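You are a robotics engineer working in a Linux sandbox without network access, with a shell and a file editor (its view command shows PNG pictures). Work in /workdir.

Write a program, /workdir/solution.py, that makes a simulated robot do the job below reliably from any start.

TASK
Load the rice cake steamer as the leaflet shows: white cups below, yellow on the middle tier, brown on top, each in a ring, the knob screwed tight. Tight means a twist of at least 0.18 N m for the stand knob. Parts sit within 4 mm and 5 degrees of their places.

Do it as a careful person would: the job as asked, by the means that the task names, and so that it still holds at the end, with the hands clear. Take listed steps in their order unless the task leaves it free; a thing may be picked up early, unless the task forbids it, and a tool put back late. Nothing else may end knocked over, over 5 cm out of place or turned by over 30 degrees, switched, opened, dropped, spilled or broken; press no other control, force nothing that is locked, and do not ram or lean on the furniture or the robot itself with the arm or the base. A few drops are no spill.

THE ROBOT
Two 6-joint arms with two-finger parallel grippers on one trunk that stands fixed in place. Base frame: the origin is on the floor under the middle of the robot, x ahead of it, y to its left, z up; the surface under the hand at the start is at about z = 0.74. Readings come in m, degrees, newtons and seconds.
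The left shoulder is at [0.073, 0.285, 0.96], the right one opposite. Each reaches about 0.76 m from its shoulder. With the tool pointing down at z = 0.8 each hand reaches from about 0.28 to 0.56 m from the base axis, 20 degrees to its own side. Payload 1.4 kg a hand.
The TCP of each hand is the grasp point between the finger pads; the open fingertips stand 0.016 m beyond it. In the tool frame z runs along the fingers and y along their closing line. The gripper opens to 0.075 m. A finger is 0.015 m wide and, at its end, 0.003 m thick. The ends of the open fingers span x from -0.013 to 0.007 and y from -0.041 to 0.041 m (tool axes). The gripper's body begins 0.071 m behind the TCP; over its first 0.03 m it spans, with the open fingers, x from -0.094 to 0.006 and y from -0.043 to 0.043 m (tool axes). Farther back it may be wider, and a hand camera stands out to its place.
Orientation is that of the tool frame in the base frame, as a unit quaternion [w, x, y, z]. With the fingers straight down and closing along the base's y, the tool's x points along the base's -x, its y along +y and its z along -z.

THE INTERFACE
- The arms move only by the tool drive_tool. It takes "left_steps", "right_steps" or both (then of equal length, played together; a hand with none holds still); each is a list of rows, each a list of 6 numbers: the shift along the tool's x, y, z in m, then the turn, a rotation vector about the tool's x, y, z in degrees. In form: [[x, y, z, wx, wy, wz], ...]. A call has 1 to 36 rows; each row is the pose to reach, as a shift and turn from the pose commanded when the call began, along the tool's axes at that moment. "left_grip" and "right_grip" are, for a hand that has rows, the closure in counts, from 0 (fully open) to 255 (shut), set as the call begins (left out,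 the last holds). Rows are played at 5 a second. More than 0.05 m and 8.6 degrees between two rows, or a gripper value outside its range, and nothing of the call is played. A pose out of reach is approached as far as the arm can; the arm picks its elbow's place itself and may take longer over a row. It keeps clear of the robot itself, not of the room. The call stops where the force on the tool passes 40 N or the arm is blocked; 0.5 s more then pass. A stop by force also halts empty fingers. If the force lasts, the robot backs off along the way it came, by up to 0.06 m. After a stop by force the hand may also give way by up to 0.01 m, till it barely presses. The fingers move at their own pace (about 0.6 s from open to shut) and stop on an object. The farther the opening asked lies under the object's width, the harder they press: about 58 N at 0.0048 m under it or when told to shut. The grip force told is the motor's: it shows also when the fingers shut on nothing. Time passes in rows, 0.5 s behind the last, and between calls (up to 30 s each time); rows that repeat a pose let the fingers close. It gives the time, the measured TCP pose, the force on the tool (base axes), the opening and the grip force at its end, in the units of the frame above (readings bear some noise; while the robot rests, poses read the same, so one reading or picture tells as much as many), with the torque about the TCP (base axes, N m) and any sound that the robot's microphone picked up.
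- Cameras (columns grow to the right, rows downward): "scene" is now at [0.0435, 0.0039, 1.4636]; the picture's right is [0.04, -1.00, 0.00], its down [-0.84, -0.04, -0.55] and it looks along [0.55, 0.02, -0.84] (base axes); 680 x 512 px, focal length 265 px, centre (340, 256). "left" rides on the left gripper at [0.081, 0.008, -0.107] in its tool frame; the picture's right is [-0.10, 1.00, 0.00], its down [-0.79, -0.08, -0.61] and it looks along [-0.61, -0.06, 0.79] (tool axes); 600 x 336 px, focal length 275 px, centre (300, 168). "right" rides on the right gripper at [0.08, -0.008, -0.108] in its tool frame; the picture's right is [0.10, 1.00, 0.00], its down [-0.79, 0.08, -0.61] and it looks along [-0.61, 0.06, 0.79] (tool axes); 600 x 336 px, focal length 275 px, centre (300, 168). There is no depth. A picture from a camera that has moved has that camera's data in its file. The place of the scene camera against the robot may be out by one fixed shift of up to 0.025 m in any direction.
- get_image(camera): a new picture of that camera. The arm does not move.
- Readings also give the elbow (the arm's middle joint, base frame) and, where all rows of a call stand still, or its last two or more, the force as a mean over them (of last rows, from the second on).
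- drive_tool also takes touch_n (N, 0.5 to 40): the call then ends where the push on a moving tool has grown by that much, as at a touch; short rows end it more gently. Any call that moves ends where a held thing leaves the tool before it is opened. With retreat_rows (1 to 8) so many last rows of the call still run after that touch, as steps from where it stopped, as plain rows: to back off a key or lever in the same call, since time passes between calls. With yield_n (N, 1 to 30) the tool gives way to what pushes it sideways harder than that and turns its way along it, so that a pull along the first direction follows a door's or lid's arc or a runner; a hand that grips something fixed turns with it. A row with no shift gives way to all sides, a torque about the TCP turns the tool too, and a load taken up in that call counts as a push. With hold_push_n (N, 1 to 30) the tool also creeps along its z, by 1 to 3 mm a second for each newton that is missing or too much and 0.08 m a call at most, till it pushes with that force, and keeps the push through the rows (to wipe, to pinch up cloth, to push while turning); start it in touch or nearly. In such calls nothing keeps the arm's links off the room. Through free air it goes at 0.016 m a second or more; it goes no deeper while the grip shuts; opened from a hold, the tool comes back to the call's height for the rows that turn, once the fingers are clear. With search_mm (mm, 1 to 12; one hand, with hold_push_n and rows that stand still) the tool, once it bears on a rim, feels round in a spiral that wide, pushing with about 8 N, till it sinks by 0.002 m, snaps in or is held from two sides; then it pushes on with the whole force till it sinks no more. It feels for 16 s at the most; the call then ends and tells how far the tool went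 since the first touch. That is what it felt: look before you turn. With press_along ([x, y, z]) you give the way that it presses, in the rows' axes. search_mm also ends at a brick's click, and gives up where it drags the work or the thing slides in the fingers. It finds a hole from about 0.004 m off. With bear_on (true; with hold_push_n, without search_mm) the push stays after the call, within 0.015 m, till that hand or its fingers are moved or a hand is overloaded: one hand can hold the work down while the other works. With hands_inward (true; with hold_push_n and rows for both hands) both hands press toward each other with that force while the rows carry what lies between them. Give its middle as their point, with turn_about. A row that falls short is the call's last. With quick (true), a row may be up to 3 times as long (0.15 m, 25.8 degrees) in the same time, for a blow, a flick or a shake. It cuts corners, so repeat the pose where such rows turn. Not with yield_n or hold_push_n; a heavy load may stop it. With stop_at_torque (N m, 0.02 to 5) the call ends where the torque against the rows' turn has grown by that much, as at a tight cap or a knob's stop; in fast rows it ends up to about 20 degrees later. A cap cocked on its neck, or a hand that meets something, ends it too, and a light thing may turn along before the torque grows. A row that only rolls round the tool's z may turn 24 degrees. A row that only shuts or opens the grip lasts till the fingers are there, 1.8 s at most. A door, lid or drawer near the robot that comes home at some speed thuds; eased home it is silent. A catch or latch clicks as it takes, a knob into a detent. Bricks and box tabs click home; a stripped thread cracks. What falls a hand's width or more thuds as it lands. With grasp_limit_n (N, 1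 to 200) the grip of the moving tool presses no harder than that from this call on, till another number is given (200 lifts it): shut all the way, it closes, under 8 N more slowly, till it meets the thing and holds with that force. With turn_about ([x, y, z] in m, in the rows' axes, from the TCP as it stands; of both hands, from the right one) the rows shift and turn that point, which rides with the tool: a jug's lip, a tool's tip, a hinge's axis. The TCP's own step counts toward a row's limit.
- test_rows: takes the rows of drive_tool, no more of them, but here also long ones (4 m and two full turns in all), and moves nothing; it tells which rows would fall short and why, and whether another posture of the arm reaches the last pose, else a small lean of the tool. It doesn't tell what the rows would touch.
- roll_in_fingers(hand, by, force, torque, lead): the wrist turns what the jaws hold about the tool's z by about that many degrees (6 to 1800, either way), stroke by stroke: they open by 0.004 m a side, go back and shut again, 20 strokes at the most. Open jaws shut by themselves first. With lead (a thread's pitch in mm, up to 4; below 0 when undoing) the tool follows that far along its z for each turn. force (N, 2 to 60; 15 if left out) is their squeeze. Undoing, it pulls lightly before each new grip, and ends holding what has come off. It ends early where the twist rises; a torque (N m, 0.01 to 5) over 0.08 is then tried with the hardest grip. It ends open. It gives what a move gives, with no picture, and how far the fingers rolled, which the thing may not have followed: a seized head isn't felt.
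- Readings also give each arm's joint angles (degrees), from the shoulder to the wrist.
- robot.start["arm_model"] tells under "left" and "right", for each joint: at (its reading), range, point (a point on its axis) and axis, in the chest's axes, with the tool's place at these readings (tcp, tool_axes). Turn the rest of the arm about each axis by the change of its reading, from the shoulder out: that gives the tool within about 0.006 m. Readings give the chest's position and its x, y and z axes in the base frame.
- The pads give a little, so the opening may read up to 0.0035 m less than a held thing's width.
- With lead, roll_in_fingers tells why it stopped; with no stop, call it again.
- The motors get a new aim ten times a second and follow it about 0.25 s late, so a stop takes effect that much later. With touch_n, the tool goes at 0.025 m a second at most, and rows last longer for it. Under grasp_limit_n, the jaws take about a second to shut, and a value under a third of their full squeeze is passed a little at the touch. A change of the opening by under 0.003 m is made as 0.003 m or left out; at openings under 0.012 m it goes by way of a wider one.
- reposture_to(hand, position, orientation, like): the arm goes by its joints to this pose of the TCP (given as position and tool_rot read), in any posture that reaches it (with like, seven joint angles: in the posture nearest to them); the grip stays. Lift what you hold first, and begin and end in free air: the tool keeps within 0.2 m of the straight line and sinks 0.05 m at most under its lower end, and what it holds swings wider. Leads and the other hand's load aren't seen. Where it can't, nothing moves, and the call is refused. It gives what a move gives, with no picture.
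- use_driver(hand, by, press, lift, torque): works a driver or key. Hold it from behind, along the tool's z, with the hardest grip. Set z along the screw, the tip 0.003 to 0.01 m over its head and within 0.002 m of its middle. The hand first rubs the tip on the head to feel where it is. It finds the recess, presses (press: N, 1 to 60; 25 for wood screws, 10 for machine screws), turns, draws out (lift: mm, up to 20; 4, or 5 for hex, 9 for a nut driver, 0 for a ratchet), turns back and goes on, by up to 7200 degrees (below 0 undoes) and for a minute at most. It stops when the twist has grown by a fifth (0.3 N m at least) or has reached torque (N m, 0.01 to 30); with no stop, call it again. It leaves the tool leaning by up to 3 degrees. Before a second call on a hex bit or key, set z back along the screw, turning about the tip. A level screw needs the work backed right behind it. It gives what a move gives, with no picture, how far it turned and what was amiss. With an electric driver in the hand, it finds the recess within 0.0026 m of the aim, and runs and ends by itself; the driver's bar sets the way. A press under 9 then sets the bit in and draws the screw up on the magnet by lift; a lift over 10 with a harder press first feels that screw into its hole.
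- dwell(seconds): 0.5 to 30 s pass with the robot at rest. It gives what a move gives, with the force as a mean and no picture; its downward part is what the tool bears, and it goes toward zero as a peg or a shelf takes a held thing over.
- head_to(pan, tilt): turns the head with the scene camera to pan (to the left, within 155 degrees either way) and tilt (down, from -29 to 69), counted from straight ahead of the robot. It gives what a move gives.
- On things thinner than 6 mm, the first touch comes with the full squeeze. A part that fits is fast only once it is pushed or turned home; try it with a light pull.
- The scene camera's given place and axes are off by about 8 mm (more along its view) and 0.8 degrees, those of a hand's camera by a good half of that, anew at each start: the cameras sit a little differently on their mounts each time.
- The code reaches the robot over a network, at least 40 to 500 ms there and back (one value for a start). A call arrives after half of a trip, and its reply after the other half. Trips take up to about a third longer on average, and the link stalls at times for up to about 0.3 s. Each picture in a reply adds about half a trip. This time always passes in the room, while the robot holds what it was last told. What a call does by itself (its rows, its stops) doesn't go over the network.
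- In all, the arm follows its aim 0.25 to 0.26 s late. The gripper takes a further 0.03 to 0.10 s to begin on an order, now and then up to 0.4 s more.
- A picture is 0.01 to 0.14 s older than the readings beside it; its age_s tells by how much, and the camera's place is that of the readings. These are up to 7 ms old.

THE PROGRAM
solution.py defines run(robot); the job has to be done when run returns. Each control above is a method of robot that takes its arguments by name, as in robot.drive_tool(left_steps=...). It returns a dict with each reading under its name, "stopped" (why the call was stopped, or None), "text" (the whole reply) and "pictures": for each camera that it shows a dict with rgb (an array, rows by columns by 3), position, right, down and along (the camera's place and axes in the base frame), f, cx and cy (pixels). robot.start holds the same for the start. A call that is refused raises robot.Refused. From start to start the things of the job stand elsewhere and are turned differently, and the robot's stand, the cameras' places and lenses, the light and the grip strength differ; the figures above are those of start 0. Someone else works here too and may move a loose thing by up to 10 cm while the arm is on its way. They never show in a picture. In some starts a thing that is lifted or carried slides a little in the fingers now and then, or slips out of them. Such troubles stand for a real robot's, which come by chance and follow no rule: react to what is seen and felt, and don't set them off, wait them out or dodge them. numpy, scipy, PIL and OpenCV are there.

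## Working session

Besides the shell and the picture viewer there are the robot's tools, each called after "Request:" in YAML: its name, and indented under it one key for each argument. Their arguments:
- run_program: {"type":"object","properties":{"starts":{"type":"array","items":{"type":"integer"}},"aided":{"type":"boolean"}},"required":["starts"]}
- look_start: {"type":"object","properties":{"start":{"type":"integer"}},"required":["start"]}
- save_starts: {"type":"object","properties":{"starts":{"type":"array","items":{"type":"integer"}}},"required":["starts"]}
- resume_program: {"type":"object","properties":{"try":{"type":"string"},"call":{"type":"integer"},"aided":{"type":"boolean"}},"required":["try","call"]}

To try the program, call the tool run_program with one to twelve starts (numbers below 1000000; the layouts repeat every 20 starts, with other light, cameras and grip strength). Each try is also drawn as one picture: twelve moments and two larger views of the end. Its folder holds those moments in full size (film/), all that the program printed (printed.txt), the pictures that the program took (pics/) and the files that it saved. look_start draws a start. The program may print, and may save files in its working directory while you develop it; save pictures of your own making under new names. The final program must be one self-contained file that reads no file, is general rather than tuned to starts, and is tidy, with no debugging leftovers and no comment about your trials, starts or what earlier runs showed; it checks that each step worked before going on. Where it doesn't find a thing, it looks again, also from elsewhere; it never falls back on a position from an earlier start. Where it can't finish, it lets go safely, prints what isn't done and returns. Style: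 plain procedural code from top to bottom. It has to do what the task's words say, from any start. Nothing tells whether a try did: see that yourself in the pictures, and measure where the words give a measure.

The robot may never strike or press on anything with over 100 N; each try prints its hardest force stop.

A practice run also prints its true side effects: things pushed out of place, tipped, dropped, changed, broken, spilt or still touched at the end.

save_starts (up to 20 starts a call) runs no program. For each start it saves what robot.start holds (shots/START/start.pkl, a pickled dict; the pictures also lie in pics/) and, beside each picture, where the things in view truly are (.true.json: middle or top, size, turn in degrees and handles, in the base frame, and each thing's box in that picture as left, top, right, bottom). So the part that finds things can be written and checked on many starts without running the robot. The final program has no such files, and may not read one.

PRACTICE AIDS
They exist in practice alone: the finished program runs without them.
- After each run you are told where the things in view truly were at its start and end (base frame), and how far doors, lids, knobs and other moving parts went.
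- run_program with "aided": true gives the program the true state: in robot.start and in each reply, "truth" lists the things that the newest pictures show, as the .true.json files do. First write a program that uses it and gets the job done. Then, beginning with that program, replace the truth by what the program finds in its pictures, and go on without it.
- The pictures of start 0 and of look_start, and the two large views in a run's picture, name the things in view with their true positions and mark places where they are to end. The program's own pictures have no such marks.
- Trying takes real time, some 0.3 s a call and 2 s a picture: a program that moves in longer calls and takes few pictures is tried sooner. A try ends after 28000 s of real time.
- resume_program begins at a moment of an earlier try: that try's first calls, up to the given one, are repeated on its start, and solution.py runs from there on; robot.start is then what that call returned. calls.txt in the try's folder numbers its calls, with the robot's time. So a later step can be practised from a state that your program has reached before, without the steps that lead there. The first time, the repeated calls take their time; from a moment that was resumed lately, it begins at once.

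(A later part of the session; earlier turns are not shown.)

```bash
cd /workdir; cat parts/70_cups.py
```

```text
# ---------------------------------------------------------------- taking and leaving

def grip_on(arm, z):
    """The point on the pads' middle line that is at the height z."""
    p, R = true_place(arm)
    return GRIP_POINT + UP * (z - (p + R @ GRIP_POINT)[2]) / R[2, 2]


def held_place(arm):
    p, R = true_place(arm)
    return p + R @ arm["held"]["p"], R @ arm["held"]["R"]


def hold(arm, thing):
    """Note how a thing lies in the hand."""
    p, R = true_place(arm)
    arm["held"] = dict(thing, p=R.T @ (thing["p"] - p), R=R.T @ thing["R"])


def holding(job, arm):
    """Whether the fingers still hold their thing; if it is gone, the table has to be surveyed again."""
    held, squeeze = arm["held"], arm["reply"][arm["hand"] + "_finger_force"]
    if held is None:
        return False
    if squeeze >= 2 and abs(arm["opening"] - WIDTHS[held["kind"]]) <= (0.022 if "grip" in held else 0.005):
        return True
    below = np.r_[held_place(arm)[0][:2], MAT_Z + HEIGHTS[held["kind"]]]
    job["things"].append(dict(held, p=below, R=np.eye(3), lost=True))
    job["dropped"].add(held["kind"])
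    arm["held"], job["stale"] = None, True
    return False


def rise(job, arm, height=HOVER):
    """Go straight up, as far as the arm reaches."""
    poses = [raised(true_pose(arm), height * share) for share in (1, 0.8, 0.6, 0.4)]
    return straight(job, arm, next((pose for pose in poses if joint_room(arm, pose) > 0), poses[-1]))


def let_go(job, arm, opening):
    arm["held"] = None
    drive(job, arm, [slack(arm)] * 4, opening=opening)


def grip(job, arm, force):
    """Shut the fingers till they press on something."""
    for _ in range(3):
        drive(job, arm, [arm["aim"]] * 2, opening=0, grasp_limit_n=force)
        if arm["reply"][arm["hand"] + "_finger_force"] > 0.5 * min(force, 30):
            break


def shut_on(job, arm, thing):
    """Shut the fingers on a thing and lift it; where they miss, open them and draw back.

    They hold at an opening just under its width, as fingers told to shut would squeeze a round thing out like a pip.
    """
    before, force = arm["opening"], GRIP_FORCES[thing["kind"]]
    drive(job, arm, [slack(arm)])
    grip(job, arm, force)
    hold(arm, thing)
    forget(job, thing)
    if holding(job, arm):
        arm["held"]["p"][1] -= grip_place(arm["held"])[1]
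        drive(job, arm, [arm["aim"]] * 2, opening=arm["opening"] - force / GRIP_STIFFNESS - 0.0005)
    else:
        let_go(job, arm, before)
    rise(job, arm)
    return holding(job, arm)


def see_again(view, thing, spread, tilt=4, least=FAIR):
    """Correct a thing's pose by a close picture. False if it is not there."""
    if thing["kind"] == "tier":
        seen = find_plate(view, thing["p"], thing["R"], 3 * spread, spread, tilt)
    else:
        spreads = [spread, spread, min(spread, 0.003 + tilt / 4000)]
        seen = fit_outline(view, thing["kind"], thing["p"], thing["R"], spreads, tilt)
    if seen is None or seen.get("mark", 1) < least:
        return False
    thing.update(seen)
    return True


def is_as_listed(job, view, thing):
    """Whether a thing that seems to stand does so, and a cup holds the batter that it is listed with.

    After a drop, a fallen knob can pass for a standing one, and a cup's steel foot for white batter.
    """
    if thing["kind"] == "knob" and "knob" in job["dropped"] and not is_fallen(thing):
        return find_fallen_knob(job, view) is None
    if thing["kind"] != "cup" or not shows_batter(view, thing["p"], thing["R"], 0.3):
        return True
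    doubtful = "cup" in job["dropped"] and thing["colour"] == "white" and thing["mark"] < 0.6
    fallen = find_fallen_cup(job, view) if doubtful else None
    stands = fallen is None or flat_distance(fallen["p"], thing["p"]) > 0.03
    return stands and batter_colour(view, thing) in (None, thing["colour"])


def rest_knob(job, view, knob):
    """Move the knob along the line of sight to where it rests on the ground: standing, lying or upside down."""
    middle, height = middle_of(knob), KNOB_H / 2
    if is_lying(knob):
        knob["R"], height = turn(2, bearing(knob["R"][:, 2])) @ turn(1, KNOB_LYING), KNOB_R - 0.001
    middle = onto_plane(view, project(view, middle), ground_under(job, middle) + height)
    knob["p"] = middle + KNOB_H / 2 * knob["R"][:, 2]


def find_again(job, view, thing, spread):
    """Correct a thing's pose by a close picture; where it is not there, the table has to be surveyed again."""
    if see_again(view, thing, spread) and is_as_listed(job, view, thing):
        if thing["kind"] == "knob" and not LEANING < lean(thing["R"]) < FALLEN:
            rest_knob(job, view, thing)
        return True
    job["stale"] = thing["lost"] = True
    notice_stray(job, view, thing["kind"])
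    return False


def close_in(job, arm, thing, angles):
    """Bring the open fingers round a thing, looking at it from above and once more from between them."""
    opening = opening_for(thing)
    if not travel(job, arm, raised(pose_at(grip_place(thing), angles), HOVER), opening=opening):
        return False
    view = look(job, arm)
    job["stale"] |= notice(job, view)
    if not find_again(job, view, thing, 0.007):
        return False
    for _ in range(3):
        pose = pose_at(grip_place(thing), angles)
        if rate_poses(job, arm, pose[None], opening, thing)[0] < 0:
            break
        if flat_distance(true_pose(arm), pose) > 0.008:
            straight(job, arm, raised(pose, 0.03))
        if not straight(job, arm, pose) or not find_again(job, look(job, arm), thing, 0.004):
            break
        place = grip_place(thing)
        if abs(grip_on(arm, place[2])[2]) < 0.006 and trim(job, arm, grip_on(arm, place[2]), place, 0.002):
            return True
        rise(job, arm, 0.025)
    rise(job, arm)
    return False


def take(job, arm, thing, angles):
    """Pick a thing up, and note the pose where that fails."""
    pose = pose_at(grip_place(thing), angles)
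    if close_in(job, arm, thing, angles) and shut_on(job, arm, thing):
        return True
    job["failures"].append((arm["hand"], pose))
    arm["aim_known"] = False
    return False


def see_held(arm, view):
    """Correct how a thing lies in the hand, in which it may have slid."""
    p, R = held_place(arm)
    thing = dict(arm["held"], p=p, R=R)
    seen = see_again(view, thing, 0.003, 6, FAINT) or see_again(view, thing, 0.007, 15, FAINT)
    hold(arm, thing)
    return seen


def upright_pose(job, arm, point, target, angles, opening):
    """The pose that puts a point of the held thing at a target, with that thing as upright as the arm can hold it."""
    R = axes_of(np.r_[0, 0, 0, angles])
    correction = -to_rotvec(axes_along(R @ arm["held"]["R"][:, 2]))
    poses = np.array([pose_at(target, pose_of(target, from_rotvec(share * correction) @ R)[3:], point)
                      for share in np.linspace(1, 0, 9)])
    marks = rate_poses(job, arm, poses, opening, lift=0.02)
    return poses[np.argmax(marks >= min(0.25, marks.max()))]


def foot_of(arm):
    """The middle of the held thing's underside, in tool axes."""
    return arm["held"]["p"] - HEIGHTS[arm["held"]["kind"]] * arm["held"]["R"][:, 2]


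def set_down(job, arm, spot, angles):
    """Stand the held thing on the mat, or lay it there if it leans too far."""
    held, foot, height = arm["held"], foot_of(arm), HEIGHTS[arm["held"]["kind"]]
    pose = upright_pose(job, arm, foot, spot, angles, OPENINGS[held["kind"]])
    R = axes_of(pose) @ held["R"]
    upper, lower = np.sin(np.radians(lean(R))) * np.array(RADII[held["kind"]])
    edge = max(lower, upper - height * R[2, 2])
    arrived = travel(job, arm, raised(pose, HOVER + edge / 2)) and straight(job, arm, raised(pose, edge + 0.006))
    if not arrived or not holding(job, arm):
        job["failures"].append((arm["hand"], pose))
        return
    place = np.r_[sink(job, arm, foot, spot[2] + edge)[:2], spot[2]]
    let_go(job, arm, OPENINGS[held["kind"]])
    job["things"].append({"kind": held["kind"], "colour": held.get("colour"), "p": place + UP * height,
                          "R": turn(2, bearing(R[:, 0])), "lost": lean(R) > FALLEN})
    job["stale"] |= lean(R) > FALLEN
    rise(job, arm)


def lean_left(arm, poses, marks):
    """For a table of poses to let go in, the held thing's lean once it is at rest.

    Where it stays fallen, the lean counts for more the less the hand can tilt there to right it.
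    """
    axes = axes_of(poses) @ arm["held"]["R"][:, 2]
    leans = np.degrees(np.arccos(np.clip(axes[..., 2], -1, 1)))
    rest = np.interp(leans, [0, 25, FALLEN, 100, 125], [0, 25, 80, 80, 180])
    along = abs(wrap(bearing(axes)[..., None] - poses[0, :, 3], 180)) < 4
    return rest + (rest > 25) * 5 * (len(TILTS) - (along * (marks > 0.2).sum(0)).max(-1))


def put_aside(job, arm, near=None):
    """Stand whatever the hand holds on a clear place, near the hand or a given place, as upright as the arm can."""
    for _ in range(3):
        if not holding(job, arm):
            return
        kind, here, options = arm["held"]["kind"], true_pose(arm), []
        aim, radius = here if near is None else near, max(RADII[kind][0], CUP_R)
        for spot in free_spots(job, aim, radius + 0.015 * (near is not None), 100) or free_spots(job, aim, radius, 100):
            poses, marks = grip_table(job, arm, standing_grip(kind, spot), OPENINGS[kind])
            worth = np.minimum(marks, 0.5) - lean_left(arm, poses, marks) / 50
            worth -= abs(wrap(poses[..., 3] - here[3])) / 2000
            worth[marks < 0.05] = -np.inf
            options.append((worth.max() - spot_cost(job, spot, aim), spot, poses.reshape(-1, 6)[worth.argmax(), 3:]))
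        worth, spot, angles = max(options, key=lambda option: option[0], default=(-np.inf, None, None))
        if worth > -np.inf:
            set_down(job, arm, spot, angles)


def best_hand(job, thing, grips=righting_grip):
    """The arm that can best grip a thing however it lies, with the angles and their mark."""
    return max(((arm, *grips(job, arm, thing)) for arm in job["arms"].values()), key=lambda option: option[2])


def carry_off(job, arm, thing, angles, shunned, to_workplace):
    """Take a thing and stand it on the mat outside some circles (x, y, radius), near by or where the arm is free."""
    if take(job, arm, thing, angles):
        see_held(arm, look(job, arm))
        job["clutter"] = [(*area, TABLE_Z) for area in shunned]
        put_aside(job, arm, WORKPLACE[arm["hand"]] if to_workplace else None)
        job["clutter"] = []


def stand_up(job, thing):
    """Stand a leaning or fallen thing upright on the mat, or take a step toward that. False if nothing can be done.

    The steps are to move a cup that is in the way, to turn a thing that is upside down onto its side,
    and to carry a lying one to where the arm has room for it.
    """
    thing.pop("grip", None)
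    if lean(thing["R"]) > UPTURNED:
        thing["grip"] = -0.7 * HEIGHTS[thing["kind"]]
    mover, (arm, angles, mark) = thing, best_hand(job, thing)
    neighbours = [cup for cup in loose(job, "cup") if cup is not thing and flat_distance(cup["p"], thing["p"]) < 0.13]
    for cup in neighbours if mark < 0.08 else []:
        without = dict(job, things=[other for other in job["things"] if other is not cup])
        freed, move = best_hand(without, thing)[2], best_hand(job, cup)
        if min(freed - 0.03, move[2]) > max(mark, 0):
            mover, (arm, angles), mark = cup, move[:2], min(freed - 0.03, move[2])
    crosswise = best_hand(job, thing, crosswise_grip)
    if is_lying(thing) and crosswise[2] > mark:
        mover, (arm, angles, mark), thing["grip"] = thing, crosswise, -HEIGHTS[thing["kind"]] / 2
    if mark > 0:
        carry_off(job, arm, mover, angles, [(*thing["p"][:2], 0.09)] * (mover is not thing), is_fallen(mover))
    return mark > 0


def fetch(job, kind, colour, seats):
    """Take a cup or the knob for one of the seats, by way of a stop on the mat where need be.

    Gives the arm that holds it, the seat's name and the angles to leave it, or None.
    """
    idle = 0
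    for _ in range(24):
        if job["stale"]:
            survey(job)
        things = loose(job, kind, colour)
        things = [thing for thing in things if flat_distance(thing["p"], job["top"]["p"]) < PLATE_R] or things
        if any(stand_up(job, thing) for thing in things if is_fallen(thing)):
            continue
        plan = plan_move(job, [thing for thing in things if lean(thing["R"]) < LEANING], seats(job))
        if plan is not None:
            arm, thing, first, last, name, place = plan
            if take(job, arm, thing, first):
                if name is not None:
                    return arm, name, last
                set_down(job, arm, place, last)
                put_aside(job, arm)
        elif not any(stand_up(job, thing) for thing in things if not is_fallen(thing)):
            stuck = all(thing.get("cramped") for thing in things)
            for thing in things:
                thing.update(cramped=True, lost=stuck)
            job["stale"], idle = stuck, idle + stuck
            if idle == 3:
                break
    return None


# ---------------------------------------------------------------- the cups

def free_rings(job):
    return {ring: ring_place(job, ring) for ring in range(4) if ring not in job["filled"]}


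def put_in_ring(job, arm, ring, angles):
    """Lower the held cup into a ring and let it go."""
    if not travel(job, arm, raised(pose_at(ring_place(job, ring), angles, foot_of(arm)), 0.038)):
        return False
    for _ in range(3):
        view, expected = look(job, arm), ring_place(job, ring)
        if not holding(job, arm) or not see_held(arm, view):
            return False
        if not see_top(job, view):
            find_stand(job, arm)
            return False
        foot, seat = foot_of(arm), ring_place(job, ring)
        pose = upright_pose(job, arm, foot, seat, angles, 0.06)
        if flat_distance(seat, expected) > 0.01 or lean(axes_of(pose) @ arm["held"]["R"]) > 11:
            return False
        straight(job, arm, swung_up(arm, pose, 0.014), stride=0.007)
        over_ring = point_slopes(arm, foot, arm["q"])[0][2] > seat[2] + 0.007
        if over_ring and trim(job, arm, foot, seat + UP * 0.0035, 0.001, True):
            end = sink(job, arm, foot, seat[2])
            if holding(job, arm) and flat_distance(end, seat) < 0.0035 and end[2] < seat[2] + 0.008:
                let_go(job, arm, 0.062)
                job["filled"].append(ring)
                rise(job, arm)
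                return True
        rise(job, arm, 0.025)
    return False


def other_ring(job, arm):
    """The best free ring for the held cup at the hand's tilt, with the angles to leave it there, or None."""
    tilt = abs(TILTS - true_pose(arm)[4]).argmin()
    grips = {ring: best_grips(job, arm, seat + UP * CUP_H, "cup", lift=0.035) for ring, seat in free_rings(job).items()}
    ring = max(grips, key=lambda ring: grips[ring][1][tilt])
    return (ring, grips[ring][0][tilt, 3:]) if grips[ring][1][tilt] > 0.3 else None


def check_ring(job, view, ring):
    """Whether a picture shows a cup flat in this ring; None where it cannot tell. A perched cup is loose again."""
    rim = ring_place(job, ring) + UP * CUP_H
    cup = fit_outline(view, "cup", rim + UP * 0.001, np.eye(3), 0.003, 8)
    if cup["mark"] < FAIR or facing(view, rim, UP) > 0.87 or not in_picture(view, rim + circle(CUP_R, 0, 12), 0).all():
        return None
    if lean(cup["R"]) < 4.5 and flat_distance(cup["p"], rim) < 0.005:
        return True
    job["filled"].remove(ring)
    job["things"].append(dict(cup, colour=COLOURS[job["level"]]))
    return False


def confirm_rings(job, rings, view=None):
    """Look at these rings, from one side after the other, till it is clear for each whether its cup sits in it."""
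    for heading in (0, 50, -50, 90, -90):
        if rings and view is None:
            middle = np.mean([ring_place(job, ring) for ring in rings], 0)
            view = look_at(job, middle + UP * CUP_H / 2, 0.21, heading, 10)
        if view is not None:
            see_top(job, view)
            rings, view = [ring for ring in rings if check_ring(job, view, ring) is None], None
    if rings:
        job.update(filled=[ring for ring in job["filled"] if ring not in rings], stale=True)


def fill_rings(job):
    """Put the four cups of this level's colour into its rings, and look over them all at the end."""
    for _ in range(15):
        if len(job["filled"]) == 4:
            confirm_rings(job, list(job["filled"]))
        if len(job["filled"]) == 4:
            return True
        fetched = fetch(job, "cup", COLOURS[job["level"]], free_rings)
        if fetched is None:
            break
        arm, ring, angles = fetched
        if not put_in_ring(job, arm, ring, angles) and holding(job, arm):
            job["failures"].append((arm["hand"], pose_at(ring_place(job, ring) + UP * CUP_H, angles)))
            ring, angles = other_ring(job, arm) or (None, None)
            if ring is not None:
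                put_in_ring(job, arm, ring, angles)
        if ring in job["filled"]:
            confirm_rings(job, [ring], look(job, arm))
        put_aside(job, arm)
    return False
```

```bash
cd /workdir; cat parts/40_move.py parts/30_space.py
```

```text
# ---------------------------------------------------------------- moving

def read_joints(reply, hand):
    """The motors' angles, refined by the finer reading of the TCP's place."""
    p = np.array(reply[hand + "_position"])
    q = np.array(reply[hand + "_joint angles"])[[0, 1, 3, 4, 5, 6]] * [1, 1, 1, 1, -1, -1] + [0, 0, 0, 0, 90, 0]
    if hand == "left":
        q *= [-1, 1, 1, 1, -1, -1]
    places = forward(hand, q + np.vstack([np.zeros(6), 0.01 * np.eye(6)]))[0]
    slopes = (places[1:] - places[0]).T / 0.01
    return q + slopes.T @ np.linalg.solve(slopes @ slopes.T + 1e-6 * np.eye(3), p - places[0])


def new_arm(start, hand):
    q = read_joints(start, hand)
    p, R = forward(hand, q)
    view = make_view(start["pictures"][hand])
    mount = R.T @ (view["p"] - p), R.T @ view["R"]
    return {"hand": hand, "q": q, "aim": q, "aim_known": False, "errors": np.zeros(13), "told_mount": mount,
            "mount": mount, "lag": JOINT_LAG.copy(), "nudge": 0.75 * JOINT_LAG, "opening": FULL_OPENING,
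            "held": None, "reply": start}


def take_readings(job, reply):
    for hand, arm in job["arms"].items():
        q = read_joints(reply, hand)
        arm["aim"] = arm["aim"] if arm["aim_known"] else q
        arm.update(q=q - JOINT_GIVE * (arm["aim"] - q), opening=reply[hand + "_opening"], reply=reply)


def drive(job, arm, aims, opening=None, **options):
    """Play motor aims as rows. False where the robot cut the call short."""
    hand, aims = arm["hand"], list(aims)
    if opening is not None:
        options[hand + "_grip"] = int(np.clip(round(255 * (1 - opening / FULL_OPENING)), 0, 255))
    while aims:
        p0, R0 = forward(hand, arm["aim"])
        rows, last = [np.zeros(6)], arm["aim"]
        while aims and len(rows) <= 36 and np.linalg.norm(rows[-1][3:]) < 100:
            for share in (1, 0.5, 0.25, 0.1, 0.02):
                aim = last + share * (aims[0] - last)
                p, R = forward(hand, aim)
                row = np.r_[R0.T @ (p - p0), to_rotvec(R0.T @ R)]
                if np.linalg.norm((row - rows[-1])[:3]) < 0.049 and np.linalg.norm((row - rows[-1])[3:]) < 8.5:
                    break
            if share == 1:
                aims.pop(0)
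            rows.append(row)
            last = aim
        reply = job["robot"].drive_tool(**{hand + "_steps": np.array(rows[1:]).tolist()}, **options)
        cut_short = reply["stopped"] or "as far as the arm can" in reply["text"]
        arm["aim"] = last
        for either in job["arms"].values():
            either["aim_known"] &= not cut_short
        take_readings(job, reply)
        if cut_short:
            return False
    return True


def reset_aim(job, arm):
    """In free air, set the motors' aim to a known value."""
    q = np.clip(arm["q"], JOINT_LOW, JOINT_HIGH)
    p, R = forward(arm["hand"], q)
    x, y, z, w = Rotation.from_matrix(R).as_quat().tolist()
    try:
        reply = job["robot"].reposture_to(hand=arm["hand"], position=p.tolist(), orientation=[w, x, y, z])
    except job["robot"].Refused:
        return
    arm.update(aim=q, aim_known=not reply["stopped"])
    take_readings(job, reply)


def point_slopes(arm, point, q):
    """Where a point of the tool is, and how it moves with each joint."""
    p, R = true_place(arm, q + np.vstack([np.zeros(6), 0.01 * np.eye(6)]))
    places = p + R @ point
    return places[0], (places[1:] - places[0]) / 0.01


def bearing_aim(arm, q):
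    """The motor aims that bear the held thing, or press it down, at the angles q, friction aside."""
    held = arm["held"]
    if held is None:
        return q.copy()
    lift = WEIGHTS[held["kind"]] - held.get("press", 0)
    return q + JOINT_SOFTNESS * lift * np.degrees(point_slopes(arm, held["p"], q)[1][:, 2])


def lags(arm, q):
    """How far each joint stays behind its aim, back and forth; the shoulder's friction grows with the reach."""
    p, R = forward(arm["hand"], q)
    reach = flat_distance(p + R @ [-0.04, 0, -0.1], SHOULDER[arm["hand"]])
    return arm["lag"] * [1, (reach + 0.04) / 0.46, 1, 1, 1, 1]


def within_reach(q):
    """Joint angles with too straight an elbow bent again, which draws the wrist back toward the shoulder."""
    return q + np.maximum(JOINT_LOW[2] - q[..., 2:3], 0) * [0, -0.49, 1, -0.51, 0, 0]


def paced(arm, path):
    """Add rows to a path where the elbow is nearly straight: there the links catch up with the motors only slowly."""
    path = np.vstack([arm["q"], path])
    links = inverse(arm["hand"], *true_place(arm, path))
    bend = np.maximum(np.minimum(path[:, 2], links[:, 2]) - STRAIGHT_ELBOW, 10)
    change = abs(np.diff(links - path, axis=0)).max(1) + abs(np.diff(4.5 / np.sin(np.radians(bend))))
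    rows = np.r_[0, np.cumsum(np.maximum(change, 1))]
    times = np.linspace(0, rows[-1], int(rows[-1] + 1.7))[1:]
    return np.stack([np.interp(times, rows, angles) for angles in path.T], 1)


def follow(job, arm, path, opening=None, **options):
    """Follow motor angles, leading each joint by the lag that its friction causes."""
    path = paced(arm, within_reach(path))
    steps = np.diff(np.vstack([arm["q"], path]), axis=0)
    lead, aims = np.clip(arm["aim"] - bearing_aim(arm, arm["q"]), *lags(arm, arm["q"])), []
    for q, step in zip(path, steps):
        lead = np.clip(lead + 6 * step, *lags(arm, q))
        aims.append(np.clip(bearing_aim(arm, q) + lead, JOINT_LOW - 1.5, JOINT_HIGH + 1.5))
    done = drive(job, arm, aims + aims[-1:] * 2, opening, **options)
    if done and arm["aim_known"] and arm["held"] is None and np.linalg.norm(steps.sum(0)) > 25:
        ratio = (arm["aim"] - arm["q"]) / lags(arm, arm["q"])
        slid = (np.outer([-1, 1], steps[-3:].sum(0)) > 0.5) & (ratio > 0)
        arm["lag"] = np.clip(arm["lag"] * (1 + 0.15 * slid * (ratio - 1)) / JOINT_LAG, 0.5, 1.7) * JOINT_LAG
    return done


def eased(start, end, rows):
    """Rows from start to end that begin and end gently."""
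    pace = np.minimum(np.minimum(np.arange(rows) + 0.7, rows - np.arange(rows) - 0.6), 2.5)
    return start + (np.cumsum(pace) / pace.sum())[:, None] * (end - start)


def travel(job, arm, goal, opening=None):
    """Go to a pose by a clear route, once the other arm is out of the way."""
    other = job["arms"]["left" if arm["hand"] == "right" else "right"]
    if goal is not PARK[arm["hand"]] and not park(job, other):
        return False
    if not arm["aim_known"]:
        reset_aim(job, arm)
    route = plan_route(job, arm, goal)
    if route is None:
        return False
    stride = 0.042 if arm["held"] is None else 0.032
    legs = [eased(a, b, int(leg_length(a, b) / stride + 2.8))
            for a, b in zip(route, route[1:]) if leg_length(a, b) > 0.001]
    polar = np.vstack(legs + [route[-1]])
    return follow(job, arm, joints_for(arm, from_polar(arm["hand"], polar)), opening)


def straight(job, arm, goal, stride=0.012):
    """Go to a nearby pose in a straight line."""
    start = true_pose(arm)
    goal = np.r_[goal[:3], start[3] + wrap(goal[3] - start[3]), goal[4:]]
    rows = int(max(np.linalg.norm(goal[:3] - start[:3]) / stride, np.linalg.norm(goal[3:] - start[3:]) / 5) + 2.5)
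    return follow(job, arm, joints_for(arm, eased(start, goal, rows)))


def slack(arm):
    """The motor aims that leave every joint where it is, in the middle of its friction."""
    return bearing_aim(arm, arm["q"]) + lags(arm, arm["q"]).mean(0)


def landing(arm, point, q, z):
    """Where a point of the tool comes down to the height z if the shoulder alone lowers the arm."""
    place, slopes = point_slopes(arm, point, q)
    return place if z is None else place + slopes[1] * (z - place[2]) / slopes[1, 2]


def swung_up(arm, pose, height):
    """The pose from which the shoulder alone lowers the arm by this height to a given pose."""
    q = joints_for(arm, pose)
    q[1] += height / point_slopes(arm, GRIP_POINT, q)[1][1, 2]
    return pose_of(*true_place(arm, q))


def trim(job, arm, point, target, tolerance, sinking=False):
    """Bring a point of the tool over a target with the two wrist joints, each with a run-up against its friction."""
    rest = slack(arm)
    for attempt in range(10):
        here, *moved = [landing(arm, point, arm["q"] + 0.1 * step, target[2] if sinking else None)[:2]
                        for step in np.vstack([np.zeros(6), np.eye(6)[3:5]])]
        if flat_distance(here, target) < tolerance * (1 + attempt // 3 / 2):
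            return True
        slopes = (np.array(moved) - here) / 0.1
        change = np.linalg.solve(slopes.T, target[:2] - here)
        if abs(change).max() > 4.5:
            return False
        joints = 3 + np.flatnonzero(abs(change) * np.linalg.norm(slopes, axis=1) > tolerance / 2)
        way, goal = np.sign(change[joints - 3]), arm["q"][joints] + change[joints - 3]
        rest[3:5] = slack(arm)[3:5]
        side, back, final = (way > 0).astype(int), rest.copy(), rest.copy()
        aim = bearing_aim(arm, arm["q"])[joints] + change[joints - 3]
        back[joints], final[joints] = aim - 1.3 * way + arm["lag"][1 - side, joints], aim + arm["nudge"][side, joints]
        if not drive(job, arm, [back] * 2 + [final] * 3):
            return False
        arm["nudge"][side, joints] += 0.6 * np.clip(goal - arm["q"][joints], -0.7, 0.7)
    return False


def sink(job, arm, point, z):
    """Lower the arm by its shoulder alone till a point of the tool is at the height z or rests on something."""
    for push in (0.8, 1.8):
        place, slopes = point_slopes(arm, point, arm["q"])
        start, shoulder, lag = slack(arm), bearing_aim(arm, arm["q"])[1], lags(arm, arm["q"])[1, 1]
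        start[1] = max(arm["aim"][1], shoulder + 0.7 * lag)
        end = np.r_[start[0], shoulder + (z - place[2]) / slopes[1, 2] + lag + push, start[2:]]
        done = drive(job, arm, list(np.linspace(start, end, 6)) + [end])
        if not done or point_slopes(arm, point, arm["q"])[0][2] < z + 0.002:
            break
    return point_slopes(arm, point, arm["q"])[0]


def settle(job, arm):
    """Wait till the arm is at rest."""
    for _ in range(5):
        before = true_place(arm)[0]
        take_readings(job, job["robot"].dwell(seconds=0.5))
        if np.linalg.norm(true_place(arm)[0] - before) < 0.0003:
            break


def look(job, arm):
    """A picture from the resting hand's camera, placed where that camera really is."""
    settle(job, arm)
    view = make_view(job["robot"].get_image(camera=arm["hand"])["pictures"][arm["hand"]])
    p, R = true_place(arm)
    return dict(view, p=p + R @ arm["mount"][0], R=R @ arm["mount"][1], q=arm["q"])


def look_from_head(job):
    view = make_view(job["robot"].get_image(camera="scene")["pictures"]["scene"])
    return dict(view, p=view["p"] + job["head_error"][:3], R=from_rotvec(job["head_error"][3:]) @ view["R"])


def park(job, arm):
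    return np.linalg.norm(true_pose(arm)[:3] - PARK[arm["hand"]][:3]) < 0.03 or travel(job, arm, PARK[arm["hand"]])


# ---------------------------------------------------------------- free space

def hand_points(hand, opening):
    """Points on the surface of the fingers, gripper and camera, in tool axes."""
    half, points = opening / 2, []
    for z in np.linspace(0.016, -0.056, 10):
        back = np.interp(z, [-0.06, -0.02, 0, 0.016], [-0.075, -0.033, -0.019, -0.011])
        thick = np.interp(z, [-0.06, -0.045, -0.012, 0.016], [0.024, 0.021, 0.007, 0.003])
        xs = np.linspace(back, 0.007, int((0.007 - back) / 0.01) + 2)
        points += [(x, s * (half + thick), z) for s in (-1, 1) for x in xs]
        points += [(x, s * half, z) for s in (-1, 1) for x in (back, 0.007)]
    for z, wide, step in ((-0.062, max(half + 0.024, 0.05), 0.01), (-0.08, 0.05, 0.02), (-0.1, 0.05, 0.02)):
        xs, ys = np.linspace(-0.094, 0.007, int(0.1 / step) + 1), np.linspace(-wide, wide, int(0.1 / step) + 1)
        points += [(x, y, z) for x in xs for y in ys if z > -0.07 or x in xs[[0, -1]] or abs(y) == wide]
    points += [(-0.044 + 0.032 * np.cos(a), 0.032 * np.sin(a), z)
               for a in np.linspace(0, 2 * np.pi, 10, endpoint=False) for z in (-0.125, -0.15)]
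    side = 0.008 if hand == "left" else -0.008
    cube = np.stack(np.meshgrid(*[[-0.017, 0, 0.017]] * 3), -1).reshape(-1, 3) @ turn(1, -37.6).T
    bracket = [(x, side * x / 0.08 + y, -0.115 - 0.2 * (0.08 - x))
               for x in np.arange(-0.01, 0.08, 0.012) for y in (-0.007, 0.007)]
    return np.vstack([points, cube + [0.088, side, -0.116], bracket])


def circle(radius, z, count):
    a = np.linspace(0, 2 * np.pi, count, endpoint=False)
    return np.c_[radius * np.cos(a), radius * np.sin(a), np.full(count, z)]


def body_points(arm):
    """The hand's points and those of what it holds."""
    points, held = hand_points(arm["hand"], arm["opening"]), arm["held"]
    if held is None:
        return points
    (upper, lower), height = RADII[held["kind"]], HEIGHTS[held["kind"]]
    if held["kind"] == "tier":
        shape = np.vstack([circle(r, -height, int(r * 450)) for r in np.linspace(0.006, PLATE_R, 7)])
    else:
        shape = np.vstack([circle(upper, 0, 12), circle(lower, -height, 12)])
    return np.vstack([points, held["p"] + shape @ held["R"].T])


def ring_place(job, ring):
    return job["top"]["p"] + job["top"]["R"] @ turn(2, 45 + 90 * ring) @ [RING_AT, 0, 0]


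def from_front(job, points):
    """How far points lie behind the mat's front edge, which is close to the table's."""
    way, edge = job["front"]
    return ((points[..., 0] + 1j * points[..., 1]) / way).real - edge


def middle_of(thing):
    return thing["p"] - HEIGHTS[thing["kind"]] / 2 * thing["R"][:, 2]


def obstacles(job, skip=None):
    """What stands on the table, as upright cylinders (x, y, radius, top)."""
    plate = job["top"]["p"]
    found = [(*plate[:2], PLATE_R, plate[2] + RING_H), (*plate[:2], SLEEVE_R, plate[2] + SLEEVE_H),
             (*plate[:2], POST_R, POST_TOP)]
    found += [(*ring_place(job, ring)[:2], CUP_R, plate[2] + CUP_H) for ring in job["filled"]]
    for thing in job["things"]:
        (x, y, z), slope = middle_of(thing), np.sin(np.radians(lean(thing["R"])))
        radius, top = RADII[thing["kind"]][0], z + abs(thing["p"][2] - z)
        if thing["kind"] == "tier":
            found.append((x, y, radius, top + RING_H + slope * (0.025 if thing is skip else radius)))
            found += [(x, y, SLEEVE_R, top + SLEEVE_H)] * (thing is not skip)
        elif thing is not skip:
            found.append((x, y, radius + 0.004 * slope, top + radius * slope))
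    return np.array(found + job["clutter"])


def clearance(job, arm, poses, points, cylinders):
    """For each pose, the least gap between the given points (or the wrist's motor) and the room."""
    R = axes_of(poses)
    q = inverse(arm["hand"], poses[:, :3], R)
    link = turn(2, q[:, 0]) @ turn(1, q[:, 1] + q[:, 2] + q[:, 3] - 180)
    cloud = np.concatenate([points @ R.transpose(0, 2, 1),
                            WRIST_BODY @ link.transpose(0, 2, 1) - (R @ WRIST_TO_TCP)[:, None]], 1) + poses[:, None, :3]
    x, y, z = cloud.astype(np.float32).transpose(2, 0, 1)
    back = job["back"][np.clip((y - GRID_Y[0]) / GRID, 0, len(GRID_Y) - 1).astype(int)]
    gap = np.minimum.reduce([z - MAT_Z + 0.006, np.maximum(x - 0.17, z - 0.865), y - job["wall"],
                             0.866 * (back - x) + 0.5 * (z - TABLE_Z)]).min(1)
    for cx, cy, radius, top in cylinders:
        near = np.hypot(poses[:, 0] - cx, poses[:, 1] - cy) < radius + 0.22
        near &= z.min(1) < top + 0.04
        if near.any():
            out, over = np.hypot(x[near] - cx, y[near] - cy) - radius, z[near] - top
            gaps = np.where((out > 0) & (over > 0), np.hypot(out, over), np.maximum(out, over))
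            gap[near] = np.minimum(gap[near], gaps.min(1))
    return np.minimum(gap, 0.04)


def to_polar(hand, pose):
    offset = pose[:3] - SHOULDER[hand]
    return np.r_[np.hypot(*offset[:2]), bearing(offset), pose[2], wrap(pose[3] - bearing(offset)), pose[4:]]


def from_polar(hand, polar):
    r, a = polar[..., 0], np.radians(polar[..., 1])
    return np.stack([SHOULDER[hand][0] + r * np.cos(a), SHOULDER[hand][1] + r * np.sin(a), polar[..., 2],
                     polar[..., 1] + polar[..., 3], polar[..., 4], polar[..., 5]], -1)


def leg_length(a, b):
    """The way between two polar poses, with a turn of 7 degrees counted as 0.04 m."""
    d = b - a
    shift = np.linalg.norm([d[0], np.radians(d[1]) * max(a[0], b[0]), d[2]])
    return max(shift, np.linalg.norm([d[1] + d[3], d[4], d[5]]) * 0.04 / 7)


def grow_route(start, end, low, high, free_share, rng):
    """Grow two random trees, from the start and from the end, till they meet; give the corners between, or None."""
    trees = [([start], [None]), ([end], [None])]
    for step in range(700):
        nodes = trees[step % 2][0]
        target = rng.uniform(low, high)
        if rng.random() < 0.5:
            node = nodes[rng.integers(len(nodes))]
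            target = np.clip(node + rng.normal(size=6) * 0.04 / POLAR_SCALE * (rng.random(6) < 0.5), low, high)
        for joining, (nodes, parents) in enumerate((trees[step % 2], trees[1 - step % 2])):
            near = np.linalg.norm((nodes - target) * POLAR_SCALE, axis=1).argmin()
            share = free_share(nodes[near], target)
            if share < 0.1:
                break
            target = nodes[near] + (1 if share == 1 else 0.7 * share) * (target - nodes[near])
            nodes.append(target)
            parents.append(near)
            if joining and share == 1:
                halves = [[len(nodes) - 1] for nodes, _ in trees]
                for half, (_, parents) in zip(halves, trees):
                    while half[-1]:
                        half.append(parents[half[-1]])
                return [trees[0][0][i] for i in halves[0][::-1]] + [trees[1][0][i] for i in halves[1][1:]]
    return None


def shorten(route, free_share, rng):
    """Drop corners from a route, and pull the others toward the line between their neighbours."""
    for _ in range(5):
        i = 0
        while i < len(route) - 2:
            reach = next((j for j in range(len(route) - 1, i + 1, -1) if free_share(route[i], route[j]) == 1), i + 1)
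            route, i = route[:i + 1] + route[reach:], i + 1
        for i in list(range(1, len(route) - 1)) * 5:
            between = route[i - 1] + rng.uniform(0.2, 0.8) * (route[i + 1] - route[i - 1])
            corner = route[i] + rng.uniform(0.2, 1) * (between - route[i]) * (rng.random(6) < 0.5)
            if free_share(route[i - 1], corner) == free_share(corner, route[i + 1]) == 1:
                route[i] = corner
    return route


def plan_route(job, arm, goal):
    """The corners (polar poses) of a short, clear route that keeps a load well over the table, or None."""
    hand, points, cylinders = arm["hand"], body_points(arm), obstacles(job)
    start, end = to_polar(hand, true_pose(arm)), to_polar(hand, goal)
    ends = from_polar(hand, np.array([start, end]))
    end_gaps, end_room = clearance(job, arm, ends, points, cylinders), joint_room(arm, ends)

    def free_share(a, b):
        poses = from_polar(hand, np.linspace(a, b, int(np.linalg.norm((b - a) * POLAR_SCALE) / 0.01) + 2)[1:])
        away = np.linalg.norm(poses[:, None, :3] - ends[:, :3], axis=2)
        away += 0.001 * abs(wrap(poses[:, None, 3] - ends[:, 3]))
        needed = (np.minimum(end_gaps - 0.002, 0.01) + 10 * margin * np.maximum(away - 0.03, 0)).min(1)
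        free = joint_room(arm, poses) > np.minimum((end_room - 0.5 + 20 * away).min(1), 1)
        if arm["held"] is not None:
            depth = (from_front(job, ends) - 0.015 + 0.3 * np.minimum(away, 0.2)).min(1)
            free &= from_front(job, poses) > np.minimum(depth, inward)
        free &= clearance(job, arm, poses, points, cylinders) >= np.minimum(needed, margin)
        return 1 if free.all() else free.argmin() / len(free)

    slant = 15 * (arm["held"] is None)
    low = np.minimum(start, end) - [0.12, 20, 0.01, 45, slant, 0]
    low = np.clip(low, [0.2, -180, -180, -180, -180, -180], [0.3, 180, 2, 180, 90, 90])
    high = np.maximum(np.maximum(start, end) + [0.03, 20, 0.05, 45, slant, 0], [0, -180, 1.0, -180, -90, -90])
    rng = np.random.default_rng(int(arm["reply"]["time_s"] * 10))
    for margin, inward in ((0.022, 0.1), (0.015, 0.07), (0.015, 0.03), (0.009, -1)):
        route = [start, end] if free_share(start, end) == 1 else grow_route(start, end, low, high, free_share, rng)
        if route is not None:
            return shorten(route, free_share, rng)
    return None
```

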